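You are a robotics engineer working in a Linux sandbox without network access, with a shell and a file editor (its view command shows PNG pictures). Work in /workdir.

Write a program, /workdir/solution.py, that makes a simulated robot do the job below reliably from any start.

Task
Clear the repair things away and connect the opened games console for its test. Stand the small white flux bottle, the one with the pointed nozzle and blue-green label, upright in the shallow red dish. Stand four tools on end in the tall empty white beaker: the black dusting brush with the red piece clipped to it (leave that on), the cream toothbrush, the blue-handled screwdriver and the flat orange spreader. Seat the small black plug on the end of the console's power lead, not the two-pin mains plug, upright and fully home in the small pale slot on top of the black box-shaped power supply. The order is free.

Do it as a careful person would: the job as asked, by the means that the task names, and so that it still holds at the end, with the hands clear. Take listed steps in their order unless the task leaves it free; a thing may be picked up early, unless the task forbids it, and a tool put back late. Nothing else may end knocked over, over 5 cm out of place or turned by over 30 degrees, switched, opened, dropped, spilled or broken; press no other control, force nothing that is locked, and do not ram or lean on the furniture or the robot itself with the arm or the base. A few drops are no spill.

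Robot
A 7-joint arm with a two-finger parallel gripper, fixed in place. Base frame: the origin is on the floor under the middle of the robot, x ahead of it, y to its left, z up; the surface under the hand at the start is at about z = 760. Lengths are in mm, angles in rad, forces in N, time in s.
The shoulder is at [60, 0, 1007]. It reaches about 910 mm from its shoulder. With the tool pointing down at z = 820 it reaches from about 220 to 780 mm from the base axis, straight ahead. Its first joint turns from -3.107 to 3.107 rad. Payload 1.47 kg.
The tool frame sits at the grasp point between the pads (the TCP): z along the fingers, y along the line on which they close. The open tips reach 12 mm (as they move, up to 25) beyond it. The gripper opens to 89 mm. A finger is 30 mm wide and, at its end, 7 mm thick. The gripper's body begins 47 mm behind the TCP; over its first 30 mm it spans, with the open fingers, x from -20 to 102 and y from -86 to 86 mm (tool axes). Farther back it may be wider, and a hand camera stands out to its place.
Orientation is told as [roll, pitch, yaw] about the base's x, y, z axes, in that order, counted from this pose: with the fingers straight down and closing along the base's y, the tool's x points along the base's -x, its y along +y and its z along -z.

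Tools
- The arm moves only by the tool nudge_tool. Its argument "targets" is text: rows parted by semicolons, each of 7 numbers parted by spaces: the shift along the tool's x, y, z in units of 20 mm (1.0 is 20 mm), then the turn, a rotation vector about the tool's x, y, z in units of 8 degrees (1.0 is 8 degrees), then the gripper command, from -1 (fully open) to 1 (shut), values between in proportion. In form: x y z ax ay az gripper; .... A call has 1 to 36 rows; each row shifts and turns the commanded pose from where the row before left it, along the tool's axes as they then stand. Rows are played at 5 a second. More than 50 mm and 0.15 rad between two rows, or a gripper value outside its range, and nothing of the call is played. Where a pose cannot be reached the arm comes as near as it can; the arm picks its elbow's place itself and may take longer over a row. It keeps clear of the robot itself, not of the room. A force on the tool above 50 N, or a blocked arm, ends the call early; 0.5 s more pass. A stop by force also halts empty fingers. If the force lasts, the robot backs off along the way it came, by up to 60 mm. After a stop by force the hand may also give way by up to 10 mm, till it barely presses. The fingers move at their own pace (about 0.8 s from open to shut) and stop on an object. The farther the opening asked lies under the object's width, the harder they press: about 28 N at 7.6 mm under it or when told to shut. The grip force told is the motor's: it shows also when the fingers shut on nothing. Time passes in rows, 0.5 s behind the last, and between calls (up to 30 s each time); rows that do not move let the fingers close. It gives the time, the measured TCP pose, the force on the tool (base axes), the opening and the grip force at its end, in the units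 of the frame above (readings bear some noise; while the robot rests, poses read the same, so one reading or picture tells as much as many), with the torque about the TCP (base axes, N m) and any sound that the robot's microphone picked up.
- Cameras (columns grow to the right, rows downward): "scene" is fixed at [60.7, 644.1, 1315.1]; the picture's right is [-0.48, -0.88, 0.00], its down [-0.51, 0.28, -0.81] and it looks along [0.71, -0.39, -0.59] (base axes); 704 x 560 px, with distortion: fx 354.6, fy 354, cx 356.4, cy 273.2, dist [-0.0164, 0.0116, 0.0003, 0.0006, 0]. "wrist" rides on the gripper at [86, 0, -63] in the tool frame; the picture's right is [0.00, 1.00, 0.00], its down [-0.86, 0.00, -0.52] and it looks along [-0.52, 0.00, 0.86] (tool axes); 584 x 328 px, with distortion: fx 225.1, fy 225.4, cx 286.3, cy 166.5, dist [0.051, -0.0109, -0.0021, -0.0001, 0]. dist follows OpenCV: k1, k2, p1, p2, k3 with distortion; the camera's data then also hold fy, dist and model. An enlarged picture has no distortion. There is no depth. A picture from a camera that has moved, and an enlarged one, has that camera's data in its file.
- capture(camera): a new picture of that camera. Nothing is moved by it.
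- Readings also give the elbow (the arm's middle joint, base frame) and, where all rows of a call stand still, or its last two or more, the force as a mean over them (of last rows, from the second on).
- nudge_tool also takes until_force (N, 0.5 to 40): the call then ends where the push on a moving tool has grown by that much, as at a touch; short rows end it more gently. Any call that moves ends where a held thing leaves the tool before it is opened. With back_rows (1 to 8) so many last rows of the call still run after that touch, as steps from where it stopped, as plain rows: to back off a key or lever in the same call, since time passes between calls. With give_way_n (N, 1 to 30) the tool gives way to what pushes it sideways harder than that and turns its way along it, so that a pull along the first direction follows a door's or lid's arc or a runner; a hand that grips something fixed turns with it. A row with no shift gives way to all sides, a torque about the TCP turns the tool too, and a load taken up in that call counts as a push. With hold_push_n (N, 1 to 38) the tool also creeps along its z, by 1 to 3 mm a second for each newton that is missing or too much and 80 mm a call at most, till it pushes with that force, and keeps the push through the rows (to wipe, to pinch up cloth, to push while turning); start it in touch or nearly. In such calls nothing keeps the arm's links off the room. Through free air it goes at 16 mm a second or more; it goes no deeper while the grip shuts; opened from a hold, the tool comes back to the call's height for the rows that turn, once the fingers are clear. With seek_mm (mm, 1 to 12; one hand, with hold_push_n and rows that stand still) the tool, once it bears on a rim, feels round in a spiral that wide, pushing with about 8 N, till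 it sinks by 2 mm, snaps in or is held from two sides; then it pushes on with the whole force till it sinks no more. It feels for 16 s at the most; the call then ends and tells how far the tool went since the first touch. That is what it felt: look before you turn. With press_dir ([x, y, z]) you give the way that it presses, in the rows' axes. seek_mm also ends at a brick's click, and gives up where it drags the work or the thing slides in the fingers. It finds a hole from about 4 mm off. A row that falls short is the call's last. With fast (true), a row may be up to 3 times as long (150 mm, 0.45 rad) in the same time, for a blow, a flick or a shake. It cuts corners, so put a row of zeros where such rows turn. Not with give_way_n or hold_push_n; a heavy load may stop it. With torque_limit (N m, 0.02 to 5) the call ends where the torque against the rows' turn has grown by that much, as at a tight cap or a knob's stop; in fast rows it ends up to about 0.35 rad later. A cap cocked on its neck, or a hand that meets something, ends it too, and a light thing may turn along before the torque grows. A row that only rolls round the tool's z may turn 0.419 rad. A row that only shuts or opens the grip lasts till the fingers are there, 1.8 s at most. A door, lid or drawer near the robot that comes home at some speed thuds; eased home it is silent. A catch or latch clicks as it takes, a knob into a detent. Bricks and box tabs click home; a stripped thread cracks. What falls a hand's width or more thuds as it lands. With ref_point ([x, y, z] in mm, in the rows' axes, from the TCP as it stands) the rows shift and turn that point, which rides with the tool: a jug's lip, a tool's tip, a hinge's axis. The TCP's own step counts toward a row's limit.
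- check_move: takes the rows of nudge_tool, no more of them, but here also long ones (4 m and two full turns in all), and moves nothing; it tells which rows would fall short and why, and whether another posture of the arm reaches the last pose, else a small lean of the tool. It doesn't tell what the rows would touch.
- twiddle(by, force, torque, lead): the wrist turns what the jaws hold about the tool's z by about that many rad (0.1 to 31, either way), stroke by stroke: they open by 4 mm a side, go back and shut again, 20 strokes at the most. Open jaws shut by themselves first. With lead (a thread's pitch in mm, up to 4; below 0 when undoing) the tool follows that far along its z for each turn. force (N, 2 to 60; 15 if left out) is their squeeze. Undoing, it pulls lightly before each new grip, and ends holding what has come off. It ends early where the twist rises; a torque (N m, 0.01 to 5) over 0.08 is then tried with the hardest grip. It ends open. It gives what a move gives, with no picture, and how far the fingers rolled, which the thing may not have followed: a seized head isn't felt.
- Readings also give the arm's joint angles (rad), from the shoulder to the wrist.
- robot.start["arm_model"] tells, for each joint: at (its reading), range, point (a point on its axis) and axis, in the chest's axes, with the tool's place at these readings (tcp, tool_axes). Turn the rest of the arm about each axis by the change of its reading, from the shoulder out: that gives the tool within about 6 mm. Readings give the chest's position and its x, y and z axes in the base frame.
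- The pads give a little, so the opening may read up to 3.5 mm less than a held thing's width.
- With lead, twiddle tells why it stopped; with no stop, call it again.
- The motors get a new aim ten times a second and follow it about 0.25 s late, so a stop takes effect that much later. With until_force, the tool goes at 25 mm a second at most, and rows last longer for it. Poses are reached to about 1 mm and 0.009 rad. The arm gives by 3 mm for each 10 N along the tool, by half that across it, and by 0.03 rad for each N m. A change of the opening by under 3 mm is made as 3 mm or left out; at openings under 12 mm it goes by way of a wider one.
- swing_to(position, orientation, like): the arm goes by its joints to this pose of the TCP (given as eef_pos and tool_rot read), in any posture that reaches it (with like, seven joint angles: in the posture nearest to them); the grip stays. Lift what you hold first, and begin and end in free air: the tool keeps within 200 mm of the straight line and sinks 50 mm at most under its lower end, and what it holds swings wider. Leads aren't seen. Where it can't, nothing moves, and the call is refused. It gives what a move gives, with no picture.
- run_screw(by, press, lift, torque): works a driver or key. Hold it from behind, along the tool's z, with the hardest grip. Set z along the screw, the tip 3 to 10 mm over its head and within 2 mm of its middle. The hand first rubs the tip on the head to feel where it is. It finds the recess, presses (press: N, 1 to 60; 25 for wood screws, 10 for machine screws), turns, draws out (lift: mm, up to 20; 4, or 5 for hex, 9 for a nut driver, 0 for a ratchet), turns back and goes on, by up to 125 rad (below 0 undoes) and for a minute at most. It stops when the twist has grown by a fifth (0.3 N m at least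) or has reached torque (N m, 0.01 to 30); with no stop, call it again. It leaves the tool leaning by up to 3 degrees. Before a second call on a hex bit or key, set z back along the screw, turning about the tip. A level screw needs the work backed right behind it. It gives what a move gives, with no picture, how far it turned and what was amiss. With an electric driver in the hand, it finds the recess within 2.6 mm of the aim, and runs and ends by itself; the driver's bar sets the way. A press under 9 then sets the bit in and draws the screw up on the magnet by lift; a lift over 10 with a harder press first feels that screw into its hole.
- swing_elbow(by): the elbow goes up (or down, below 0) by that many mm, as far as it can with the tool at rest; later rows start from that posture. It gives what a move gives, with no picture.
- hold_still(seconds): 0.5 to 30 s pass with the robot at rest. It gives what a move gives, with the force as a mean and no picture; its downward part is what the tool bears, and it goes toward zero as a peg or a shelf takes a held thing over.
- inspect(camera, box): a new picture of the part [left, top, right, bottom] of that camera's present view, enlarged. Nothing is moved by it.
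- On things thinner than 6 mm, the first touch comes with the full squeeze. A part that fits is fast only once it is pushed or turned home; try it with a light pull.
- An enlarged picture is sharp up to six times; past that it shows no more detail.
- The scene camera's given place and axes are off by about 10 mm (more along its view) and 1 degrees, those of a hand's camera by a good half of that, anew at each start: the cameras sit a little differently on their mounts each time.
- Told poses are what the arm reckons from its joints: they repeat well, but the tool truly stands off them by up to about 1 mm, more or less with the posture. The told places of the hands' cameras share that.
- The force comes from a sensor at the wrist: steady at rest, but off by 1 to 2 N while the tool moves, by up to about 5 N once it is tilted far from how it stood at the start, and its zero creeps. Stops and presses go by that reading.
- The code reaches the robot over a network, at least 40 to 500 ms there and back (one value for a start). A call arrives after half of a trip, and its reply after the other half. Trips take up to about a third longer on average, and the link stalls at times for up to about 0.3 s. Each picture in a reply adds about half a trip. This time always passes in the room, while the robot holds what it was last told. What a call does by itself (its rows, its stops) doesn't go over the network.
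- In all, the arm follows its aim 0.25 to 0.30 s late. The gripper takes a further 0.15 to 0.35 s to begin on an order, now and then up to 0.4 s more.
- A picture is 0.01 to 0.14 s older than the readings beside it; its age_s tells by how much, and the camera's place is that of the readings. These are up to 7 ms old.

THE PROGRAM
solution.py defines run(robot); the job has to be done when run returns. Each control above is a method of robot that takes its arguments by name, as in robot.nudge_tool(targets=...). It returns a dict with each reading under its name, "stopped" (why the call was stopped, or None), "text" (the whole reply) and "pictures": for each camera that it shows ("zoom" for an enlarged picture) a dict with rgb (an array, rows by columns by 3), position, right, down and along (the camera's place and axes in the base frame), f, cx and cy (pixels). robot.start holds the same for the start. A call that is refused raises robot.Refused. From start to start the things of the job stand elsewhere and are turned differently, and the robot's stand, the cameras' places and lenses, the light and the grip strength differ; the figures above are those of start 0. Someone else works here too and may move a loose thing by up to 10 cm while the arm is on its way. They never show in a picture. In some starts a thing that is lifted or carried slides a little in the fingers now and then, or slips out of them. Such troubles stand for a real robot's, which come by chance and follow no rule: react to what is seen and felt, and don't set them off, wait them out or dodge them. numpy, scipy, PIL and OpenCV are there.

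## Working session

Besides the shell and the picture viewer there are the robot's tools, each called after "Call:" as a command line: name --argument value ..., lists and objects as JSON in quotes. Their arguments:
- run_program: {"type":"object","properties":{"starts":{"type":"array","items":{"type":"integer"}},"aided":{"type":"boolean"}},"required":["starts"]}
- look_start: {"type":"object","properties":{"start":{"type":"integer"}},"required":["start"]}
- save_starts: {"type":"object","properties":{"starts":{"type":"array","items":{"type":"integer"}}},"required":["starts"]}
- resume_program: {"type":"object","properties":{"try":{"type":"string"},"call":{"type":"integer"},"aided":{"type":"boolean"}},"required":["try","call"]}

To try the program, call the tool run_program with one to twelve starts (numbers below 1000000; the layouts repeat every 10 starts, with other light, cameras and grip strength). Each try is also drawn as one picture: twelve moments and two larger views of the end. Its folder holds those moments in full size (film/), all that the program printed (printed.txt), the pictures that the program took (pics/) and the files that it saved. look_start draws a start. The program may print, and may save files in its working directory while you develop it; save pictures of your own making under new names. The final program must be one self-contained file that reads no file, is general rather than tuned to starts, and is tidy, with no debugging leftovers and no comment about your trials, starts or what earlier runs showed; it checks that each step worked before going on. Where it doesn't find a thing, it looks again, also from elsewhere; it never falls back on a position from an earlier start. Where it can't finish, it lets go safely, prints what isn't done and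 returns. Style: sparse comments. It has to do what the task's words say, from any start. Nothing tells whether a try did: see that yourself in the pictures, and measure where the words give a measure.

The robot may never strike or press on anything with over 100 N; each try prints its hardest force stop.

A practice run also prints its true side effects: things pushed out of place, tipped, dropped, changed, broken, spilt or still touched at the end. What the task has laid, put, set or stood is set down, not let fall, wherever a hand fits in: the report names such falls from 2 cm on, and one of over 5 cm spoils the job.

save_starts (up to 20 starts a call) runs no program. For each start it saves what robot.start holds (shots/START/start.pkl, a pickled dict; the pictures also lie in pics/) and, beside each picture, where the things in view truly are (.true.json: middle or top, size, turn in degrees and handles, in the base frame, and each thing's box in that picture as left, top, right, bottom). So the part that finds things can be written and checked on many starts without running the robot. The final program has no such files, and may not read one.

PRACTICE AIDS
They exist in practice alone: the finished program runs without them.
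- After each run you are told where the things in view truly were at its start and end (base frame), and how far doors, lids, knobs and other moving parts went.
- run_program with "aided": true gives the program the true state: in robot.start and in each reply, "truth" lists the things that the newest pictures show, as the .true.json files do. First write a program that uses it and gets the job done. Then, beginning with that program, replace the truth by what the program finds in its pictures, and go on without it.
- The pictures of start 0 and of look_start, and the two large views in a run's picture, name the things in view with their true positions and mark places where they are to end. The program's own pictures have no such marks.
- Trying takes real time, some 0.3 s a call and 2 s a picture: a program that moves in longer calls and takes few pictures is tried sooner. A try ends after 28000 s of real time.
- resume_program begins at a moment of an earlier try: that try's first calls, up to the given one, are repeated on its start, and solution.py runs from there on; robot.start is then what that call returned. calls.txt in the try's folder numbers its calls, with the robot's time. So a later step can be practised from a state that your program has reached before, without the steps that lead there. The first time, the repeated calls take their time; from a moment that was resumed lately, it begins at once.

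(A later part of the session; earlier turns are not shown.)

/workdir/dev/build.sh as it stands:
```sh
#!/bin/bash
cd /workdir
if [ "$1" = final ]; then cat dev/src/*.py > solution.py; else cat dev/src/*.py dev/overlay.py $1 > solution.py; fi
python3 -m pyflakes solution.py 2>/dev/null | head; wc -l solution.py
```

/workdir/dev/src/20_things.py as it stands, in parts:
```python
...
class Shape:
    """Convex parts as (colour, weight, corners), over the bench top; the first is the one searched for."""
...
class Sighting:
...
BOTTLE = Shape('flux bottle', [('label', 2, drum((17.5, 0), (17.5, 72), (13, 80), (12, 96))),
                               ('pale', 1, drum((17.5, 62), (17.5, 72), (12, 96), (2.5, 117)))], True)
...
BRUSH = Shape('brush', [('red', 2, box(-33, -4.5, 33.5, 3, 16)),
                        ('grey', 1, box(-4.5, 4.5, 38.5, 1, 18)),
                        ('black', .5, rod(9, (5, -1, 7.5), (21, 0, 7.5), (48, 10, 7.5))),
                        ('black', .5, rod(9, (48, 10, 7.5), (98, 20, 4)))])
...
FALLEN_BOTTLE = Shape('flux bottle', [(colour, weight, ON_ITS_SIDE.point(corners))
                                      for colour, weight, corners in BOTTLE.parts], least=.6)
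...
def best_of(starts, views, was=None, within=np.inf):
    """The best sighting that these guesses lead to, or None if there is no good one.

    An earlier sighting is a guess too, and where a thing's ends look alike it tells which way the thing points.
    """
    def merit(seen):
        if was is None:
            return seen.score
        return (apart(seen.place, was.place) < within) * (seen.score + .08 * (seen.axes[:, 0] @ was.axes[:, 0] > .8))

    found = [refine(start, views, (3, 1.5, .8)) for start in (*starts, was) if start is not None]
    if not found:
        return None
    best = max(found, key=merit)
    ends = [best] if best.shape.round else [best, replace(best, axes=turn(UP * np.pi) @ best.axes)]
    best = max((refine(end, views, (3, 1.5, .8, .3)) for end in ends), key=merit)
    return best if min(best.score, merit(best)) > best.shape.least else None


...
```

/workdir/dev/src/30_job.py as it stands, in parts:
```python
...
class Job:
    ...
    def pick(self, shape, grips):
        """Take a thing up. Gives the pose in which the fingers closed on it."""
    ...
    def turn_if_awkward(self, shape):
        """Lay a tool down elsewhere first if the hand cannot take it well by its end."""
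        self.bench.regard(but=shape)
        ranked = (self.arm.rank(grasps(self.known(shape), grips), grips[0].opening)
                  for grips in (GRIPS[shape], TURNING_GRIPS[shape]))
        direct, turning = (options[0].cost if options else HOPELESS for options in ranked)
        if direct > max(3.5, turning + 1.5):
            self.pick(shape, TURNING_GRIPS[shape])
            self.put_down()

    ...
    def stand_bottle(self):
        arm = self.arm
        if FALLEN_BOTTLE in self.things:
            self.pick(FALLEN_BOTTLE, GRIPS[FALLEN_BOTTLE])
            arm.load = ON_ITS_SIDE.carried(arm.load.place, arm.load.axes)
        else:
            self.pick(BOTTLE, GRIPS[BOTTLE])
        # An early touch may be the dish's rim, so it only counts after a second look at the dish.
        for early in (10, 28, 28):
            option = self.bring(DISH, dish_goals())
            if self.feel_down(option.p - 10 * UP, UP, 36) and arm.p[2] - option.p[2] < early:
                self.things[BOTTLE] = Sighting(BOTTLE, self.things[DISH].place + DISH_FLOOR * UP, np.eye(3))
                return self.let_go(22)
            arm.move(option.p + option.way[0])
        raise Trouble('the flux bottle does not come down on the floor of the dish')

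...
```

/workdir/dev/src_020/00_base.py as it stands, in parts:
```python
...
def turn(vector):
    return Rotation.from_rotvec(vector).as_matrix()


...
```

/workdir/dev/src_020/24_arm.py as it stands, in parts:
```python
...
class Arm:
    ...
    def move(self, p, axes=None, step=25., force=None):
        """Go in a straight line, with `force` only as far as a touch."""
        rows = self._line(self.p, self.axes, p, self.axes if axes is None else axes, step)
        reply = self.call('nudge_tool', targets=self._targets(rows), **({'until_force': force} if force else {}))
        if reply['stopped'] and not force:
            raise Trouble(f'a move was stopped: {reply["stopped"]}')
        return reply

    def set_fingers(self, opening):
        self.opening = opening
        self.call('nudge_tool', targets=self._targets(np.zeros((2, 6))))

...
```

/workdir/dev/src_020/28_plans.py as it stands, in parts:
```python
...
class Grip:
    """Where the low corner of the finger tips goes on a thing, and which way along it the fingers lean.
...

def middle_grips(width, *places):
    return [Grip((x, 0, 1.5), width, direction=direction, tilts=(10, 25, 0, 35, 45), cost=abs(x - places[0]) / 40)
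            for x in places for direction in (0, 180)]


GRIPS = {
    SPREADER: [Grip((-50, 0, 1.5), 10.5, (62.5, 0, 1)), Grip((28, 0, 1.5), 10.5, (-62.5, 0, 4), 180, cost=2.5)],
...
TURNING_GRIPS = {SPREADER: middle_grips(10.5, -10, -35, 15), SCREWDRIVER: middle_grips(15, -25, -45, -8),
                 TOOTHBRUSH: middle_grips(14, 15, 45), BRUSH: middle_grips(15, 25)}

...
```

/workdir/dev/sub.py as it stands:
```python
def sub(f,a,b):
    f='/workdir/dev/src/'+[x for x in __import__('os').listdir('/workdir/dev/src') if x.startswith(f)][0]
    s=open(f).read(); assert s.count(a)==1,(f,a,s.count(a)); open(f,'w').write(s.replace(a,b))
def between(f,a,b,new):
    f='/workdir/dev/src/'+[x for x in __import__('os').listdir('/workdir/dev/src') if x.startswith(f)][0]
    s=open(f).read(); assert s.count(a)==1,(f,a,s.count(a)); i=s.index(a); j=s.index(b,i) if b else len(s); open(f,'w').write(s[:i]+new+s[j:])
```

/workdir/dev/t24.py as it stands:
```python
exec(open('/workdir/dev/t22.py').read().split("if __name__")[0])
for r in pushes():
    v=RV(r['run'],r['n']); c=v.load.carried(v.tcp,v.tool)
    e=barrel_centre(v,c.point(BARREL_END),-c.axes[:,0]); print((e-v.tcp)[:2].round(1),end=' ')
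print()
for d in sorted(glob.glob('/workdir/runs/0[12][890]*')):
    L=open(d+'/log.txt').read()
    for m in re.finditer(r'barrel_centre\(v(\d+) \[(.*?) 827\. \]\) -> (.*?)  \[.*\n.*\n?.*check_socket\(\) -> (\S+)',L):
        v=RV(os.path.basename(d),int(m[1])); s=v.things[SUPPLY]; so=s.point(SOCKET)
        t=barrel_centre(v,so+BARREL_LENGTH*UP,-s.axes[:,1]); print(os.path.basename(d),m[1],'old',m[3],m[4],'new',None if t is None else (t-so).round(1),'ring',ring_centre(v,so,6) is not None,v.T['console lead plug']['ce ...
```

```bash
cd /workdir; sed -i "s#runs/0\[12\]\[890\]\*')#runs/018*')+glob.glob('/workdir/runs/019*')+glob.glob('/workdir/runs/020*')#; s#^for r in pushes():#for r in []:#" dev/t24.py; python3 dev/t24.py; grep -h "slipped" runs/*/log.txt | grep -E "^  (stand|seat)" | sort | uniq -c; grep -h "^PICK" runs/*/log.txt | awk '{print $2,$3}' | sed 's/ (#.*//' | sort | uniq -c
```

```text
018_start40 60 old [669.6 255.1 827. ] True new [-0.4  1.2 19. ] ring False 818.0
018_start41 58 old [618.2  58.2 827. ] False new [-1.5  4.8 19. ] ring True 816.0
018_start42 37 old [671.8 206.  827. ] True new [ 1.5  1.3 19. ] ring False 818.0
018_start43 29 old [619.2 259.8 827. ] False new [ 0.3  4.5 19. ] ring True 816.0
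018_start44 26 old [621.  256.4 827. ] True new [ 0.5  1.  19. ] ring False 818.0
018_start45 40 old [618.1 308.  827. ] True new [-0.2  2.5 19. ] ring False 818.0
018_start46 26 old [618.3 305.7 827. ] True new [ 0.1  1.  19. ] ring False 818.0
018_start47 39 old [619.8 207.3 827. ] True new [-0.6  1.8 19. ] ring False 818.0
018_start48 28 old [619.  255.4 827. ] True new [ 0.3  1.4 19. ] ring False 818.0
018_start49 58 old [619.1 205.1 827. ] True new [ 0.6  1.3 19. ] ring False 818.0
019_start40 26 old [670.2 255.9 827. ] [plug] new [ 0.2  1.7 19. ] ring False 818.0
019_start40 51 old None [] new None ring False 818.0
019_start40 62 old None [] new None ring False 818.0
019_start40 71 old None [] new None ring False 818.0
019_start40 80 old [752.6 418.9 827. ] [] new [ 4.3 -2.8 19. ] ring False 818.0
019_start41 38 old [619.   54.9 827. ] [plug] new [-1.   1.1 19. ] ring False 818.0
019_start41 47 old [619.9  52.9 827. ] [plug] new [ 0.1 -0.8 19. ] ring False 818.0
019_start43 30 old [618.1 256.8 827. ] [plug] new [-0.5  1.4 19. ] ring False 818.0
019_start43 39 old [618.6 255.4 827. ] [plug] new [-0.3  0.2 19. ] ring False 818.0
019_start45 47 old [618.7 307.2 827. ] [plug] new [-0.8  2.2 19. ] ring False 818.0
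019_start45 76 old [481.5 301.  827. ] [] new [-3.1 -4.8 19. ] ring False 818.0
019_start45 87 old None [] new None ring False 818.0
019_start45 96 old [480.  298.3 827. ] [] new [-3.2 -5.1 19. ] ring False 818.0
019_start45 105 old None [] new None ring False 818.0
019_start48 36 old [618.8 255.3 827. ] [plug] new [ 0.1  1.1 19. ] ring False 818.0
019_start48 45 old [619.1 254.3 827. ] [plug] new [ 0.6  0.2 19. ] ring False 818.0
019_start49 38 old [619.1 205.3 827. ] [plug] new [ 0.6  1.1 19. ] ring False 818.0
019_start49 47 old [618.4 204.5 827. ] [plug] new [-0.1  0.1 19. ] ring False 818.0
019_start49 74 old None [] new [ 1.6 -8.3 19. ] ring False 818.0
020_start50 26 old [670.  254.7 827. ] [plug] new [-0.9  0.1 19. ] ring False 818.0
020_start50 42 old [671.4 254.2 827. ] [plug] new [ 0.4 -0.2 19. ] ring False 818.0
020_start51 30 old [618.8  57.  827. ] [plug] new [-0.7  2.2 19. ] ring False 818.0
020_start51 39 old [618.9  55.3 827. ] [plug] new [-0.8  0.7 19. ] ring False 818.0
020_start52 38 old [668.7 205.7 827. ] [plug] new [-1.2  0.7 19. ] ring False 818.0
020_start52 59 old [669.2 204.3 827. ] [plug] new [-0.8 -0.4 19. ] ring False 818.0
020_start53 26 old [619.  256.3 827. ] [plug] new [-0.2  1.2 19. ] ring False 818.0
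020_start53 35 old [618.7 254.3 827. ] [plug] new [-0.4 -0.4 19. ] ring False 818.0
020_start54 25 old [620. 257. 827.] [] new [-0.7  2.8 19. ] ring True 773.0
020_start54 43 old [620.3 255.5 827. ] [] new [-0.8  1.2 19. ] ring True 772.0
020_start54 54 old [620.1 253.1 827. ] [plug] new [-1.4  0.5 19. ] ring False 818.0
020_start54 64 old [621.1 252.1 827. ] [plug] new [-0.3 -0.1 19. ] ring False 818.0
020_start55 26 old [620.4 304.9 827. ] [plug] new [-0.5  1.2 19. ] ring False 818.0
020_start55 35 old [620.4 304.2 827. ] [plug] new [-0.3  0.3 19. ] ring False 818.0
020_start56 26 old [621.3 306.6 827. ] [plug] new [ 0.2  1.7 19. ] ring False 818.0
020_start56 37 old [621.4 305.9 827. ] [plug] new [ 0.6  0.7 19. ] ring False 818.0
020_start57 38 old [618.5 205.7 827. ] [plug] new [-2.   1.7 19. ] ring False 818.0
020_start57 54 old [619.8 204.2 827. ] [plug] new [-0.8 -0.2 19. ] ring False 818.0
020_start58 29 old [619.1 254.4 827. ] [plug] new [-0.8 -0.4 19. ] ring False 818.0
020_start58 55 old [620.7 251.3 827. ] [plug] new [-3.3  0.3 19. ] ring False 818.0
020_start59 27 old [618.9 207.7 827. ] [] new [-0.9  3.3 19. ] ring True 771.0
020_start59 38 old [619.6 205.7 827. ] [plug] new [-0.1  1.5 19. ] ring False 818.0
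020_start59 47 old [619.5 204.9 827. ] [plug] new [-0.2  0.8 19. ] ring False 818.0
      2   seat_plug TROUBLE the plug slipped out of the fingers
      1   stand_tool TROUBLE the brush slipped out of the fingers
      4   stand_tool TROUBLE the screwdriver slipped out of the fingers
      2   stand_tool TROUBLE the spreader slipped out of the fingers
      4   stand_tool TROUBLE the toothbrush slipped out of the fingers
     39 brush
     33 flux bottle
     42 plug
     44 screwdriver
     39 spreader
     35 toothbrush
```

```bash
cd /workdir; cat > dev/x_drop.py <<'EOF'
ORDER = (BOTTLE,)
_pick0 = Job.pick; _dropped = []
def _pick1(self, shape, grips):
    o = _pick0(self, shape, grips)
    if shape is BOTTLE and not _dropped:
        _dropped.append(1); arm = self.arm; load = arm.load; arm.load = None
        arm.move(arm.p, turn(arm.axes[:, 1] * .3) @ arm.axes)
        arm.set_fingers(44); arm.load = load; arm.set_fingers(0)
    return o
Job.pick = _pick1
EOF
dev/build.sh dev/x_drop.py
```

```text
1550 solution.py
```

Call:
run_program --starts '[50,52,53,55,57]' --aided true

```text
start 50: the program ran to its end; ended at 433 s after 234 calls; force stops 0; side effects: flux bottle tipped; flux bottle was dropped, not set down; picture: runs/021_start50/film.png
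truly, at the start (base frame, mm): flux bottle middle [560.0, 663.0, 803.0], turned -145.0 degrees; screw dish top [740.0, 110.0, 764.0], turned -90.0 degrees; dusting brush middle [868.0, 241.0, 769.0], turned -81.0 degrees; water beaker middle [460.0, 138.0, 825.0], turned -8.0 degrees; toothbrush middle [349.0, 53.0, 767.0], turned -104.0 degrees; torx screwdriver middle [401.0, 537.0, 767.0], turned -45.0 degrees; paste spreader middle [378.0, 388.0, 764.0], turned -8.0 degrees; console lead plug middle [738.0, 277.0, 771.0], turned -89.0 degrees; console power supply middle [610.0, 255.0, 784.0], turned 180.0 degrees; alcohol bottle cap middle [574.0, 472.0, 924.0], turned -89.0 degrees; 12 V key middle [570.0, 258.0, 810.0], slid to -0.0 (shut 0.0, open 2.0); isopropyl alcohol bottle middle [574.0, 472.0, 844.0], turned -89.0 degrees
truly, at the end (base frame, mm): flux bottle middle [584.0, 676.0, 776.0], turned 134.0 degrees; screw dish top [740.0, 110.0, 764.0], turned -90.0 degrees; dusting brush middle [868.0, 241.0, 769.0], turned -81.0 degrees; water beaker middle [460.0, 138.0, 825.0], turned -8.0 degrees; toothbrush middle [349.0, 53.0, 767.0], turned -104.0 degrees; torx screwdriver middle [401.0, 537.0, 767.0], turned -45.0 degrees; paste spreader middle [378.0, 388.0, 764.0], turned -8.0 degrees; console lead plug middle [738.0, 277.0, 771.0], turned -89.0 degrees; console power supply middle [610.0, 255.0, 784.0], turned 180.0 degrees; soldering station power key middle [690.0, 28.0, 846.0], slid to -0.0 (shut 0.0, open 2.0); temperature dial middle [732.0, -24.0, 853.0], turned to -120.0 degrees (shut -120.0, open 120.0); soldering station middle [720.0, 0.0, 802.0], turned -90.0 degrees; screw dish middle [740.0, 110.0, 770.0], turned -90.0 degrees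; practice board middle [655.0, 155.0, 770.0], turned -90.0 degrees; soldering iron lead middle [580.0, -6.0, 769.0]; soldering iron middle [707.0, -115.0, 800.0], turned 0.0 degrees
truly, parts that move: 12 V key slides from 0 (shut) to 2 (open) mm: -0 at the start, -0 to -0 on the way, -0 at the end; resistor box lid turns from 0 (shut) to 105 (open) degrees: -0 at the start, -0 to -0 on the way, -0 at the end; cooling fan rotor turns from 0 (shut) to 360 (open) degrees: -0 at the start, -0 to -0 on the way, -0 at the end; soldering station power key slides from 0 (shut) to 2 (open) mm: -0 at the start, -0 to -0 on the way, -0 at the end; temperature dial turns from -120 (shut) to 120 (open) degrees: -120 at the start, -120 to -120 on the way, -120 at the end; brass wool slides from 0 (shut) to 12 (open) mm: -0 at the start, -0 to -0 on the way, -0 at the end; near box latch turns from 0 (shut) to 90 (open) degrees: -0 at the start, -0 to -0 on the way, -0 at the end
Trouble: the flux bottle slipped out of the fingers.
Trouble: the flux bottle slipped out of the fingers.
Trouble: there is no clear way for the hand.
Trouble: there is no clear way for the hand.
Trouble: there is no clear way for the hand.
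Trouble: there is no clear way for the hand.
Trouble: there is no clear way for the hand.
Trouble: there is no clear way for the hand.
Not done: flux bottle.

start 52: the program ran to its end; ended at 411 s after 232 calls; force stops 0; side effects: flux bottle tipped; flux bottle was dropped, not set down; picture: runs/021_start52/film.png
truly, at the start (base frame, mm): flux bottle middle [373.0, 487.0, 803.0], turned -122.0 degrees; screw dish top [740.0, 60.0, 764.0], turned -90.0 degrees; dusting brush middle [868.0, 191.0, 769.0], turned -81.0 degrees; water beaker middle [358.0, -92.0, 825.0], turned -53.0 degrees; toothbrush middle [410.0, 155.0, 767.0], turned -90.0 degrees; torx screwdriver middle [373.0, 607.0, 767.0], turned 110.0 degrees; paste spreader middle [301.0, 346.0, 764.0], turned -87.0 degrees; console lead plug middle [738.0, 227.0, 771.0], turned -89.0 degrees; console power supply middle [610.0, 205.0, 784.0], turned 180.0 degrees; soldering iron lead middle [580.0, -56.0, 769.0]; soldering station power key middle [690.0, -22.0, 846.0], slid to -0.0 (shut 0.0, open 2.0); temperature dial middle [732.0, -74.0, 853.0], turned to -120.0 degrees (shut -120.0, open 120.0); soldering iron middle [707.0, -165.0, 800.0], turned 0.0 degrees; 12 V key middle [570.0, 208.0, 810.0], slid to -0.0 (shut 0.0, open 2.0)
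truly, at the end (base frame, mm): flux bottle middle [365.0, 507.0, 776.0], turned 163.0 degrees; screw dish top [740.0, 60.0, 764.0], turned -90.0 degrees; dusting brush middle [868.0, 191.0, 769.0], turned -81.0 degrees; water beaker middle [358.0, -92.0, 825.0], turned -53.0 degrees; toothbrush middle [410.0, 155.0, 767.0], turned -90.0 degrees; torx screwdriver middle [374.0, 608.0, 767.0], turned 112.0 degrees; paste spreader middle [301.0, 346.0, 764.0], turned -87.0 degrees; console lead plug middle [738.0, 227.0, 771.0], turned -89.0 degrees; console power supply middle [610.0, 205.0, 784.0], turned 180.0 degrees; soldering station power key middle [690.0, -22.0, 846.0], slid to -0.0 (shut 0.0, open 2.0); temperature dial middle [732.0, -74.0, 853.0], turned to -120.0 degrees (shut -120.0, open 120.0); soldering station middle [720.0, -50.0, 802.0], turned -90.0 degrees; screw dish middle [740.0, 60.0, 770.0], turned -90.0 degrees; practice board middle [655.0, 105.0, 770.0], turned -90.0 degrees; case screw middle [825.0, 67.0, 762.0], turned -49.0 degrees; 12 V key middle [570.0, 208.0, 810.0], slid to -0.0 (shut 0.0, open 2.0)
truly, parts that move: soldering station power key slides from 0 (shut) to 2 (open) mm: -0 at the start, -0 to -0 on the way, -0 at the end; temperature dial turns from -120 (shut) to 120 (open) degrees: -120 at the start, -120 to -120 on the way, -120 at the end; 12 V key slides from 0 (shut) to 2 (open) mm: -0 at the start, -0 to -0 on the way, -0 at the end; brass wool slides from 0 (shut) to 12 (open) mm: -0 at the start, -0 to -0 on the way, -0 at the end; cooling fan rotor turns from 0 (shut) to 360 (open) degrees: -0 at the start, -0 to -0 on the way, -0 at the end; resistor box lid turns from 0 (shut) to 105 (open) degrees: -0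 at the start, -0 to -0 on the way, -0 at the end; near box latch turns from 0 (shut) to 90 (open) degrees: -0 at the start, -0 to -0 on the way, -0 at the end
Trouble: the flux bottle slipped out of the fingers.
Trouble: the flux bottle slipped out of the fingers.
Trouble: there is no clear way for the hand.
Trouble: there is no clear way for the hand.
Trouble: there is no clear way for the hand.
Trouble: there is no clear way for the hand.
Trouble: there is no clear way for the hand.
Trouble: there is no clear way for the hand.
Not done: flux bottle.

start 53: the program ran to its end; ended at 377 s after 224 calls; force stops 0; side effects: flux bottle tipped; flux bottle was dropped, not set down; picture: runs/021_start53/film.png
truly, at the start (base frame, mm): flux bottle middle [442.0, 741.0, 803.0], turned -156.0 degrees; screw dish top [690.0, 110.0, 764.0], turned -90.0 degrees; dusting brush middle [818.0, 241.0, 769.0], turned -81.0 degrees; water beaker middle [364.0, -119.0, 825.0], turned -103.0 degrees; toothbrush middle [366.0, 493.0, 767.0], turned 37.0 degrees; torx screwdriver middle [406.0, 348.0, 767.0], turned -75.0 degrees; paste spreader middle [289.0, 133.0, 764.0], turned -111.0 degrees; console lead plug middle [688.0, 277.0, 771.0], turned -89.0 degrees; console power supply middle [560.0, 255.0, 784.0], turned 180.0 degrees; alcohol bottle cap middle [524.0, 472.0, 924.0], turned -89.0 degrees; 12 V key middle [520.0, 258.0, 810.0], slid to -0.0 (shut 0.0, open 2.0)
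truly, at the end (base frame, mm): flux bottle middle [427.0, 777.0, 776.0], turned -169.0 degrees; screw dish top [690.0, 110.0, 764.0], turned -90.0 degrees; dusting brush middle [818.0, 241.0, 769.0], turned -81.0 degrees; water beaker middle [364.0, -119.0, 825.0], turned -103.0 degrees; toothbrush middle [366.0, 493.0, 767.0], turned 37.0 degrees; torx screwdriver middle [406.0, 348.0, 767.0], turned -75.0 degrees; paste spreader middle [289.0, 133.0, 764.0], turned -111.0 degrees; console lead plug middle [688.0, 277.0, 771.0], turned -89.0 degrees; console power supply middle [560.0, 255.0, 784.0], turned 180.0 degrees; soldering station power key middle [640.0, 28.0, 846.0], slid to -0.0 (shut 0.0, open 2.0); temperature dial middle [682.0, -24.0, 853.0], turned to -120.0 degrees (shut -120.0, open 120.0); soldering station middle [670.0, 0.0, 802.0], turned -90.0 degrees; screw dish middle [690.0, 110.0, 770.0], turned -90.0 degrees; practice board middle [605.0, 155.0, 770.0], turned -90.0 degrees; soldering iron lead middle [530.0, -6.0, 769.0]; soldering iron middle [657.0, -115.0, 800.0], turned 0.0 degrees
truly, parts that move: 12 V key slides from 0 (shut) to 2 (open) mm: -0 at the start, -0 to -0 on the way, -0 at the end; resistor box lid turns from 0 (shut) to 105 (open) degrees: -0 at the start, -0 to -0 on the way, -0 at the end; cooling fan rotor turns from 0 (shut) to 360 (open) degrees: -0 at the start, -0 to -0 on the way, -0 at the end; soldering station power key slides from 0 (shut) to 2 (open) mm: -0 at the start, -0 to -0 on the way, -0 at the end; temperature dial turns from -120 (shut) to 120 (open) degrees: -120 at the start, -120 to -120 on the way, -120 at the end; fume extractor key slides from 0 (shut) to 2 (open) mm: -0 at the start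, -0 to -0 on the way, -0 at the end; brass wool slides from 0 (shut) to 12 (open) mm: -0 at the start, -0 to -0 on the way, -0 at the end; near box latch turns from 0 (shut) to 90 (open) degrees: -0 at the start, -0 to -0 on the way, -0 at the end
Trouble: the flux bottle slipped out of the fingers.
Trouble: there is no clear way for the hand.
Trouble: there is no clear way for the hand.
Trouble: there is no clear way for the hand.
Trouble: there is no clear way for the hand.
Trouble: there is no clear way for the hand.
Trouble: there is no clear way for the hand.
Trouble: there is no clear way for the hand.
Not done: flux bottle.

start 55: the program ran to its end; ended at 433 s after 225 calls; force stops 0; side effects: flux bottle tipped; flux bottle was dropped, not set down; picture: runs/021_start55/film.png
truly, at the start (base frame, mm): flux bottle middle [425.0, 401.0, 803.0], turned 120.0 degrees; screw dish top [690.0, 160.0, 764.0], turned -90.0 degrees; dusting brush middle [818.0, 291.0, 769.0], turned -81.0 degrees; water beaker middle [329.0, -84.0, 825.0], turned 106.0 degrees; toothbrush middle [313.0, 612.0, 767.0], turned 141.0 degrees; torx screwdriver middle [381.0, 760.0, 767.0], turned 145.0 degrees; paste spreader middle [298.0, 420.0, 764.0], turned -122.0 degrees; console lead plug middle [688.0, 327.0, 771.0], turned -89.0 degrees; console power supply middle [560.0, 305.0, 784.0], turned 180.0 degrees; soldering station power key middle [640.0, 78.0, 846.0], slid to -0.0 (shut 0.0, open 2.0); soldering iron lead middle [530.0, 44.0, 769.0]; temperature dial middle [682.0, 26.0, 853.0], turned to -120.0 degrees (shut -120.0, open 120.0); soldering iron middle [657.0, -65.0, 800.0], turned 0.0 degrees; soldering station middle [670.0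, 50.0, 802.0], turned -90.0 degrees; brass wool middle [620.0, -160.0, 782.0], slid to -0.0 (shut 0.0, open 12.0); soldering iron stand middle [650.0, -65.0, 783.0], turned -90.0 degrees
truly, at the end (base frame, mm): flux bottle middle [476.0, 411.0, 776.0], turned 119.0 degrees; screw dish top [690.0, 160.0, 764.0], turned -90.0 degrees; dusting brush middle [818.0, 291.0, 769.0], turned -81.0 degrees; water beaker middle [329.0, -84.0, 825.0], turned 106.0 degrees; toothbrush middle [313.0, 612.0, 767.0], turned 141.0 degrees; torx screwdriver middle [381.0, 760.0, 767.0], turned 145.0 degrees; paste spreader middle [298.0, 420.0, 764.0], turned -122.0 degrees; console lead plug middle [688.0, 327.0, 771.0], turned -89.0 degrees; console power supply middle [560.0, 305.0, 784.0], turned 180.0 degrees; soldering station power key middle [640.0, 78.0, 846.0], slid to -0.0 (shut 0.0, open 2.0); temperature dial middle [682.0, 26.0, 853.0], turned to -120.0 degrees (shut -120.0, open 120.0); soldering station middle [670.0, 50.0, 802.0], turned -90.0 degrees; screw dish middle [690.0, 160.0, 770.0], turned -90.0 degrees; practice board middle [605.0, 205.0, 770.0], turned -90.0 degrees; soldering iron lead middle [530.0, 44.0, 769.0]; soldering iron middle [657.0, -65.0, 800.0], turned 0.0 degrees
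truly, parts that move: soldering station power key slides from 0 (shut) to 2 (open) mm: -0 at the start, -0 to -0 on the way, -0 at the end; temperature dial turns from -120 (shut) to 120 (open) degrees: -120 at the start, -120 to -120 on the way, -120 at the end; brass wool slides from 0 (shut) to 12 (open) mm: -0 at the start, -0 to -0 on the way, -0 at the end; fume extractor key slides from 0 (shut) to 2 (open) mm: -0 at the start, -0 to -0 on the way, -0 at the end; 12 V key slides from 0 (shut) to 2 (open) mm: -0 at the start, -0 to -0 on the way, -0 at the end; cooling fan rotor turns from 0 (shut) to 360 (open) degrees: -0 at the start, -0 to -0 on the way, -0 at the end; resistor box lid turns from 0 (shut) to 105 (open) degrees: -0 at the start, -0 to -0 on the way, -0 at the end; extractor rotor turns from 0 (shut) to 360 (open) degrees: -0.3 at the start, -0.3 to -0.3 on the way, -0.3 at the end
Trouble: the flux bottle slipped out of the fingers.
Trouble: there is no clear way for the hand.
Trouble: there is no clear way for the hand.
Trouble: there is no clear way for the hand.
Trouble: there is no clear way for the hand.
Trouble: there is no clear way for the hand.
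Trouble: there is no clear way for the hand.
Trouble: there is no clear way for the hand.
Not done: flux bottle.

start 57: the program ran to its end; ended at 161 s after 99 calls; force stops 0; side effects: none; picture: runs/021_start57/film.png
truly, at the start (base frame, mm): flux bottle middle [420.0, 344.0, 803.0], turned -152.0 degrees; screw dish top [690.0, 60.0, 764.0], turned -90.0 degrees; dusting brush middle [818.0, 191.0, 769.0], turned -81.0 degrees; water beaker middle [394.0, -167.0, 825.0], turned 83.0 degrees; toothbrush middle [339.0, 367.0, 767.0], turned 105.0 degrees; torx screwdriver middle [368.0, 595.0, 767.0], turned -123.0 degrees; paste spreader middle [400.0, 184.0, 764.0], turned -92.0 degrees; console lead plug middle [688.0, 227.0, 771.0], turned -89.0 degrees; console power supply middle [560.0, 205.0, 784.0], turned 180.0 degrees; soldering station power key middle [640.0, -22.0, 846.0], slid to -0.0 (shut 0.0, open 2.0); soldering iron lead middle [530.0, -56.0, 769.0]; 12 V key middle [520.0, 208.0, 810.0], slid to -0.0 (shut 0.0, open 2.0); temperature dial middle [682.0, -74.0, 853.0], turned to -120.0 degrees (shut -120.0, open 120.0); soldering station middle [670.0, -50.0, 802.0], turned -90.0 degrees; practice board middle [605.0, 105.0, 770.0], turned -90.0 degrees; soldering iron middle [657.0, -165.0, 800.0], turned 0.0 degrees
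truly, at the end (base frame, mm): flux bottle middle [689.0, 58.0, 807.0], turned 6.0 degrees; screw dish top [690.0, 60.0, 764.0], turned -90.0 degrees; dusting brush middle [818.0, 191.0, 769.0], turned -81.0 degrees; water beaker middle [394.0, -167.0, 825.0], turned 83.0 degrees; toothbrush middle [339.0, 367.0, 767.0], turned 105.0 degrees; torx screwdriver middle [368.0, 595.0, 767.0], turned -123.0 degrees; paste spreader middle [400.0, 184.0, 764.0], turned -92.0 degrees; console lead plug middle [688.0, 227.0, 771.0], turned -89.0 degrees; console power supply middle [560.0, 205.0, 784.0], turned 180.0 degrees; flux bottle nozzle cap middle [689.0, 58.0, 861.0], turned 6.0 degrees; soldering station power key middle [640.0, -22.0, 846.0], slid to -0.0 (shut 0.0, open 2.0); temperature dial middle [682.0, -74.0, 853.0], turned to -120.0 degrees (shut -120.0, open 120.0); soldering station middle [670.0, -50.0, 802.0], turned -90.0 degrees; screw dish middle [690.0, 60.0, 770.0], turned -90.0 degrees; practice board middle [605.0, 105.0, 770.0], turned -90.0 degrees; soldering iron lead middle [530.0, -56.0, 769.0]
truly, parts that move: soldering station power key slides from 0 (shut) to 2 (open) mm: -0 at the start, -0 to -0 on the way, -0 at the end; 12 V key slides from 0 (shut) to 2 (open) mm: -0 at the start, -0 to -0 on the way, -0 at the end; temperature dial turns from -120 (shut) to 120 (open) degrees: -120 at the start, -120 to -120 on the way, -120 at the end; brass wool slides from 0 (shut) to 12 (open) mm: -0 at the start, -0 to -0 on the way, -0 at the end; cooling fan rotor turns from 0 (shut) to 360 (open) degrees: -0 at the start, -0 to -0 on the way, -0 at the end; resistor box lid turns from 0 (shut) to 105 (open) degrees: -0 at the start, -0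 to -0 on the way, -0 at the end; near box latch turns from 0 (shut) to 90 (open) degrees: -0 at the start, -0 to -0 on the way, -0 at the end
Trouble: the flux bottle slipped out of the fingers.
All done.
```

```bash
cd /workdir; for s in 50 52 53 55 57; do echo == $s; grep -v "look v" runs/021_start$s/log.txt | grep -E "bottle|TROUBLE|chose|close_on|HEARD|STOP|gap [0-4][0-9]*\.[0-9]$" | grep -v "swing" | head -34 | cut -c1-200 | sed 's/  */ /g' | tail -26; done
```

```text
== 50
 pick TROUBLE the flux bottle slipped out of the fingers
 stand_bottle TROUBLE the flux bottle slipped out of the fingers
 #34 t67 nudge!8 [ 548.1 612.4 1008.6] F[ 0. -0.1 0.1] gap 0.0
REVIEW [flux bottle] (#34)
 find(flux bottle [7]) -> flux bottle@[560. 648. 760.] yaw 0 pitch -0 sc 0.70 TRUE [558.0, 648.0, 803.0] yaw -149.0 tilt 0 z [760.0, 846.0] [0.3s]
 find(flux bottle-fallen [7]) -> None TRUE [558.0, 648.0, 803.0] yaw -149.0 tilt 0 z [760.0, 846.0] [0.6s]
PICK flux bottle (#59)
 chose opt [558.3 645.1 826.6] z[ 0.31 0.53 -0.79] cost 0.1 grip(0, 0, 38) (38, 60, 0) q[ 0.9 0.7 -0. 1.4 0.2 0.4 -0.3] of 16 no. 0
 find(flux bottle [v17]) -> flux bottle@[559.2 647. 760. ] yaw 0 pitch -0 sc 0.97 TRUE [558.0, 648.0, 803.0] yaw -149.0 tilt 0 z [760.0, 846.0] [0.0s]
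 #69 t130 nudge [557.4 643.6 826.8] F[ 0.3 -0.1 0.4] gap 32.4
 close_on(opt [557.5 644.1 826.6] z[ 0.31 0.53 -0.79] cost 0.0 grip(0, 0, 38) (38, 60, 0) qNone) -> True [0.0s]
 #70 t132 nudge [538.5 611.4 933.3] F[ 0.2 0.3 -0.2] gap 31.9
 pick(flux bottle) -> opt [557.5 644.1 826.6] z[ 0.31 0.53 -0.79] cost 0.0 grip(0, 0, 38) (38, 60, 0) qNone TRUE [541.0, 615.0, 907.0] yaw -147.0 tilt 1 z [864.0, 950.0] [0.2s]
 #71 t134 nudge [538.9 611.8 934.3] F[ 0.5 0.4 -0.3] gap 31.9
 #72 t136 nudge [538.9 611.8 934.1] F[0.2 0.2 0.1] gap 43.9 HEARD thud
 #73 t138 nudge [538.9 611.8 934. ] F[0.3 0.3 0.3] gap 0.0
 stand_bottle TROUBLE the flux bottle slipped out of the fingers
 #74 t142 nudge!8 [ 526.7 590.5 1019.9] F[0.3 0. 0. ] gap 0.0
REVIEW [flux bottle] (#74)
 find(flux bottle [7]) -> None TRUE [584.0, 676.0, 776.0] yaw 134.0 tilt 92 z [750.0, 802.0] [0.3s]
 find(flux bottle-fallen [7]) -> flux bottle@[590.7 681.7 760. ] yaw -134 pitch -0 sc 0.63 TRUE [584.0, 676.0, 776.0] yaw 134.0 tilt 92 z [750.0, 802.0] [0.6s]
PICK flux bottle (#100)
 pick TROUBLE there is no clear way for the hand
 stand_bottle TROUBLE there is no clear way for the hand
REVIEW [flux bottle] (#101)
 find(flux bottle [7]) -> None TRUE [584.0, 676.0, 776.0] yaw 134.0 tilt 92 z [750.0, 802.0] [0.3s]
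== 52
 pick TROUBLE the flux bottle slipped out of the fingers
 stand_bottle TROUBLE the flux bottle slipped out of the fingers
 #32 t58 nudge!8 [ 373.2 426.9 1026.7] F[-0.3 -1.1 -0.1] gap 0.0
REVIEW [flux bottle] (#32)
 find(flux bottle [7]) -> flux bottle@[374. 456. 760.] yaw 0 pitch -0 sc 0.82 TRUE [374.0, 456.0, 803.0] yaw -114.0 tilt 0 z [760.0, 846.0] [0.3s]
 find(flux bottle-fallen [7]) -> None TRUE [374.0, 456.0, 803.0] yaw -114.0 tilt 0 z [760.0, 846.0] [0.6s]
PICK flux bottle (#58)
 chose opt [371.1 454.3 826.6] z[ 0.53 0.31 -0.79] cost 0.1 grip(0, 0, 38) (38, 30, 0) q[ 1. -0. 0. 2.4 -1. 0.4 1.4] of 76 no. 0
 find(flux bottle [v17]) -> flux bottle@[373.5 456. 760. ] yaw 0 pitch -0 sc 0.98 TRUE [374.0, 456.0, 803.0] yaw -114.0 tilt 0 z [760.0, 846.0] [0.0s]
 #67 t122 nudge [370.5 453.4 826.7] F[-0.8 -0.9 0.1] gap 32.8
 close_on(opt [370.6 454.3 826.6] z[ 0.53 0.31 -0.79] cost 0.0 grip(0, 0, 38) (38, 30, 0) qNone) -> True [0.0s]
 #68 t124 nudge [338.7 434.9 933.6] F[-1. -0.7 -0.4] gap 32.8
 pick(flux bottle) -> opt [370.6 454.3 826.6] z[ 0.53 0.31 -0.79] cost 0.0 grip(0, 0, 38) (38, 30, 0) qNone TRUE [342.0, 437.0, 910.0] yaw -114.0 tilt 0 z [867.0, 953.0] [0.2s]
 #69 t125 nudge [338.7 434.8 933.9] F[-1.3 -1.3 -0.3] gap 32.8
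 #70 t127 nudge [338.6 434.9 933.9] F[-1.2 -1.5 0.3] gap 43.6 HEARD thud
 #71 t129 nudge [338.6 434.9 933.9] F[-1.2 -1.3 0.3] gap 0.0
 stand_bottle TROUBLE the flux bottle slipped out of the fingers
 #72 t133 nudge!8 [ 317.2 422.2 1020.5] F[-1.3 -1.4 0.2] gap 0.0
REVIEW [flux bottle] (#72)
 find(flux bottle [7]) -> None TRUE [365.0, 507.0, 776.0] yaw 163.0 tilt 92 z [754.0, 799.0] [0.3s]
 find(flux bottle-fallen [7]) -> flux bottle@[366.3 512. 760. ] yaw -100 pitch -0 sc 0.69 TRUE [365.0, 507.0, 776.0] yaw 163.0 tilt 92 z [754.0, 799.0] [0.5s]
PICK flux bottle (#98)
 pick TROUBLE there is no clear way for the hand
 stand_bottle TROUBLE there is no clear way for the hand
REVIEW [flux bottle] (#99)
 find(flux bottle [7]) -> None TRUE [365.0, 507.0, 776.0] yaw 163.0 tilt 92 z [754.0, 799.0] [0.3s]
== 53
 pick(flux bottle) -> opt [442.4 736.7 826.6] z[ 0. 0.62 -0.79] cost 0.0 grip(0, 0, 38) (38, 90, 0) qNone TRUE [443.0, 705.0, 909.0] yaw -156.0 tilt 0 z [866.0, 952.0] [0.2s]
 #35 t61 nudge [442.6 699.8 934.3] F[-0.5 0.1 -0.4] gap 32.9
 #36 t63 nudge [443. 699.7 934. ] F[-0.3 0.1 0. ] gap 43.7 HEARD thud
 #37 t64 nudge [443. 699.6 933.9] F[-0.4 0.1 0. ] gap 0.0
 stand_bottle TROUBLE the flux bottle slipped out of the fingers
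 #38 t69 nudge!8 [ 443.1 675.6 1021.1] F[-0.3 0. -0.1] gap 0.0
REVIEW [flux bottle] (#38)
 find(flux bottle [7]) -> None TRUE [427.0, 777.0, 776.0] yaw -169.0 tilt 92 z [757.0, 795.0] [0.3s]
 find(flux bottle-fallen [7]) -> flux bottle@[426. 780. 760.] yaw -78 pitch -0 sc 0.74 TRUE [427.0, 777.0, 776.0] yaw -169.0 tilt 92 z [757.0, 795.0] [0.6s]
PICK flux bottle (#63)
 pick TROUBLE there is no clear way for the hand
 stand_bottle TROUBLE there is no clear way for the hand
REVIEW [flux bottle] (#64)
 find(flux bottle [7]) -> None TRUE [427.0, 777.0, 776.0] yaw -169.0 tilt 92 z [757.0, 795.0] [0.3s]
 find(flux bottle-fallen [7]) -> flux bottle@[426.5 780.2 760. ] yaw -79 pitch -0 sc 0.78 TRUE [427.0, 777.0, 776.0] yaw -169.0 tilt 92 z [757.0, 795.0] [0.5s]
PICK flux bottle (#89)
 pick TROUBLE there is no clear way for the hand
 stand_bottle TROUBLE there is no clear way for the hand
REVIEW [flux bottle] (#90)
 find(flux bottle [7]) -> None TRUE [427.0, 777.0, 776.0] yaw -169.0 tilt 92 z [757.0, 795.0] [0.3s]
 find(flux bottle-fallen [7]) -> flux bottle@[426.5 780.7 760. ] yaw -78 pitch -0 sc 0.74 TRUE [427.0, 777.0, 776.0] yaw -169.0 tilt 92 z [757.0, 795.0] [0.5s]
PICK flux bottle (#115)
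 pick TROUBLE there is no clear way for the hand
 stand_bottle TROUBLE there is no clear way for the hand
REVIEW [flux bottle] (#116)
 find(flux bottle [7]) -> None TRUE [427.0, 777.0, 776.0] yaw -169.0 tilt 92 z [757.0, 795.0] [0.3s]
== 55
 pick(flux bottle) -> opt [425.9 395.3 826.6] z[ 0.16 0.59 -0.79] cost 0.0 grip(0, 0, 38) (38, 75, 0) qNone TRUE [418.0, 364.0, 910.0] yaw 120.0 tilt 0 z [867.0, 954.0] [0.2s]
 #32 t62 nudge [416.1 359.6 933.7] F[-0.1 0.1 -0.7] gap 32.5
 #33 t63 nudge [415.8 360.4 933.7] F[ 0.1 -0.1 -0.3] gap 43.8 HEARD thud
 #34 t66 nudge [415.8 360.4 933.7] F[ 0. -0.1 -0.3] gap 0.0
 stand_bottle TROUBLE the flux bottle slipped out of the fingers
 #35 t70 nudge!8 [ 409.1 336.1 1020.4] F[ 0.1 -0.4 -0.2] gap 0.0
REVIEW [flux bottle] (#35)
 find(flux bottle [7]) -> None TRUE [476.0, 411.0, 776.0] yaw 119.0 tilt 92 z [757.0, 795.0] [0.3s]
 find(flux bottle-fallen [7]) -> flux bottle@[477.9 410.2 760. ] yaw -151 pitch -0 sc 0.70 TRUE [476.0, 411.0, 776.0] yaw 119.0 tilt 92 z [757.0, 795.0] [0.5s]
PICK flux bottle (#61)
 pick TROUBLE there is no clear way for the hand
 stand_bottle TROUBLE there is no clear way for the hand
REVIEW [flux bottle] (#62)
 find(flux bottle [7]) -> None TRUE [476.0, 411.0, 776.0] yaw 119.0 tilt 92 z [757.0, 795.0] [0.3s]
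 find(flux bottle-fallen [7]) -> flux bottle@[477.5 409.8 760. ] yaw -152 pitch -0 sc 0.70 TRUE [476.0, 411.0, 776.0] yaw 119.0 tilt 92 z [757.0, 795.0] [0.5s]
PICK flux bottle (#87)
 pick TROUBLE there is no clear way for the hand
 stand_bottle TROUBLE there is no clear way for the hand
REVIEW [flux bottle] (#88)
 find(flux bottle [7]) -> None TRUE [476.0, 411.0, 776.0] yaw 119.0 tilt 92 z [757.0, 795.0] [0.3s]
 find(flux bottle-fallen [7]) -> flux bottle@[477.7 410. 760. ] yaw -151 pitch -0 sc 0.70 TRUE [476.0, 411.0, 776.0] yaw 119.0 tilt 92 z [757.0, 795.0] [0.5s]
PICK flux bottle (#114)
 pick TROUBLE there is no clear way for the hand
 stand_bottle TROUBLE there is no clear way for the hand
REVIEW [flux bottle] (#115)
 find(flux bottle [7]) -> None TRUE [476.0, 411.0, 776.0] yaw 119.0 tilt 92 z [757.0, 795.0] [0.3s]
== 57
 pick(flux bottle) -> opt [419.6 339. 826.6] z[ 0.16 0.59 -0.79] cost 0.0 grip(0, 0, 38) (38, 75, 0) qNone TRUE [411.0, 307.0, 910.0] yaw -153.0 tilt 1 z [867.0, 954.0] [0.2s]
 #32 t52 nudge [410.2 303.4 933.9] F[-0.8 0.2 -0.7] gap 32.3
 #33 t54 nudge [410.4 303.2 935. ] F[-0.6 0.3 -0.3] gap 43.5 HEARD thud
 #34 t56 nudge [410.4 303.1 935. ] F[-0.7 0.3 -0.2] gap 0.0
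 stand_bottle TROUBLE the flux bottle slipped out of the fingers
 #35 t60 nudge!8 [ 404.3 279.2 1022.1] F[-0.8 0.4 -0.4] gap 0.0
REVIEW [flux bottle] (#35)
 find(flux bottle [7]) -> None TRUE [398.0, 379.0, 776.0] yaw -169.0 tilt 92 z [757.0, 795.0] [0.3s]
 find(flux bottle-fallen [7]) -> flux bottle@[399. 378. 760.] yaw -79 pitch -0 sc 0.74 TRUE [398.0, 379.0, 776.0] yaw -169.0 tilt 92 z [757.0, 795.0] [0.6s]
PICK flux bottle (#61)
 chose opt [394.7 399.8 790.6] z[ 0.15 -0.73 -0.67] cost 1.1 grip(-14, 0, 3) (48, 0, 0) q[ 1.2 1. -0. 0.8 -0.5 2. 2.5] of 11 no. 0
 find(flux bottle-fallen [v17]) -> None TRUE [398.0, 379.0, 776.0] yaw -169.0 tilt 92 z [757.0, 795.0] [0.1s]
 find(flux bottle-fallen [v18]) -> flux bottle@[397.8 381.7 760. ] yaw -79 pitch -0 sc 0.74 TRUE [398.0, 379.0, 776.0] yaw -169.0 tilt 92 z [757.0, 795.0] [0.1s]
 chose opt [393.6 403.5 790.6] z[ 0.14 -0.73 -0.67] cost 0.7 grip(-14, 0, 3) (48, 0, 0) q[ 1.2 1.1 -0. 0.8 -0.5 2. 2.5] of 11 no. 0
 find(flux bottle-fallen [v19]) -> flux bottle@[397.8 378.3 760. ] yaw -79 pitch -0 sc 0.60 TRUE [398.0, 379.0, 776.0] yaw -169.0 tilt 92 z [757.0, 795.0] [0.1s]
 #79 t129 nudge [393.3 401. 790.5] F[ 0.2 0.6 -0.1] gap 32.3
 close_on(opt [393.5 400.1 790.6] z[ 0.15 -0.73 -0.67] cost 0.5 grip(-14, 0, 3) (48, 0, 0) qNone) -> True [0.0s]
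 #80 t131 nudge [384.7 444.4 890.1] F[ 0.5 0.5 -0.9] gap 32.3
 pick(flux bottle) -> opt [393.5 400.1 790.6] z[ 0.15 -0.73 -0.67] cost 0.5 grip(-14, 0, 3) (48, 0, 0) qNone TRUE [389.0, 422.0, 876.0] yaw -169.0 tilt 92 z [857.0, 895.0] [0.6s]
 HAND v20 flux bottle true-est (thing axes) [-2. 0.6 5.7] tilt true 68 est 67
 load flux bottle@[767.4 120.2 895.7] yaw -60 pitch -67 sc 0.00 moved [0. 0. 0.] turned 0.0 TRUE [745.0, 160.0, 913.0] yaw -148.0 tilt 68 z [879.0, 947.0]
 chose opt [689. 72.6 835.3] z[-0. -0.67 -0.74] cost 0.6 goal [0. 0. 4.] drop 0.0 side 0 c0.0 q[ 0.4 0.8 0. 1.1 -0.7 1.5 -1.1] of 11 no. 0
 #88 t144 nudge!3.5 [689. 72.1 861.6] F[ 0.5 0.6 -0.7] gap 32.3
 #89 t148 nudge!2.5 [689.4 72.5 830.1] F[0.5 0.5 0. ] gap 32.0 STOP stopped in row 19: the force on the tool changed by as much 
 #90 t149 nudge [689.4 72.6 831. ] F[ 0.5 0.5 -0.8] gap 32.0
REVIEW [flux bottle] (#93)
```

```bash
cd /workdir; cat > /tmp/e.py <<'EOF'
exec(open('/workdir/dev/sub.py').read())
between('28','def middle_grips(','GRIPS = {','''def middle_grips(width, *places):
    return [Grip((x, 0, 1.5), width, direction=direction, opening=max(48, 2 * width), tilts=(10, 25, 0, 35, 45),
                 cost=abs(x - places[0]) / 40) for x in places for direction in (0, 180)]


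''')
sub('28',"TOOTHBRUSH: middle_grips(14, 15, 45), BRUSH: middle_grips(15, 25)}","TOOTHBRUSH: middle_grips(14, 15, 45), BRUSH: middle_grips(15, 25),\n                 FALLEN_BOTTLE: middle_grips(33, 10)}")
sub('30',"""        if FALLEN_BOTTLE in self.things:
            self.pick(""","""        if FALLEN_BOTTLE in self.things:
            self.turn_if_awkward(FALLEN_BOTTLE)
            self.pick(""")
sub('30','"""Lay a tool down elsewhere first if the hand cannot take it well by its end."""','"""Lay a thing down elsewhere first if the hand cannot take it well by its end."""')
sub('20',"    return best if min(best.score, merit(best)) > best.shape.least else None","    least = best.shape.least if was is None else min(best.shape.least, Shape.least)\n    return best if min(best.score, merit(best)) > least else None")
EOF
python3 /tmp/e.py; dev/build.sh dev/x_drop.py
```

```text
1553 solution.py
```

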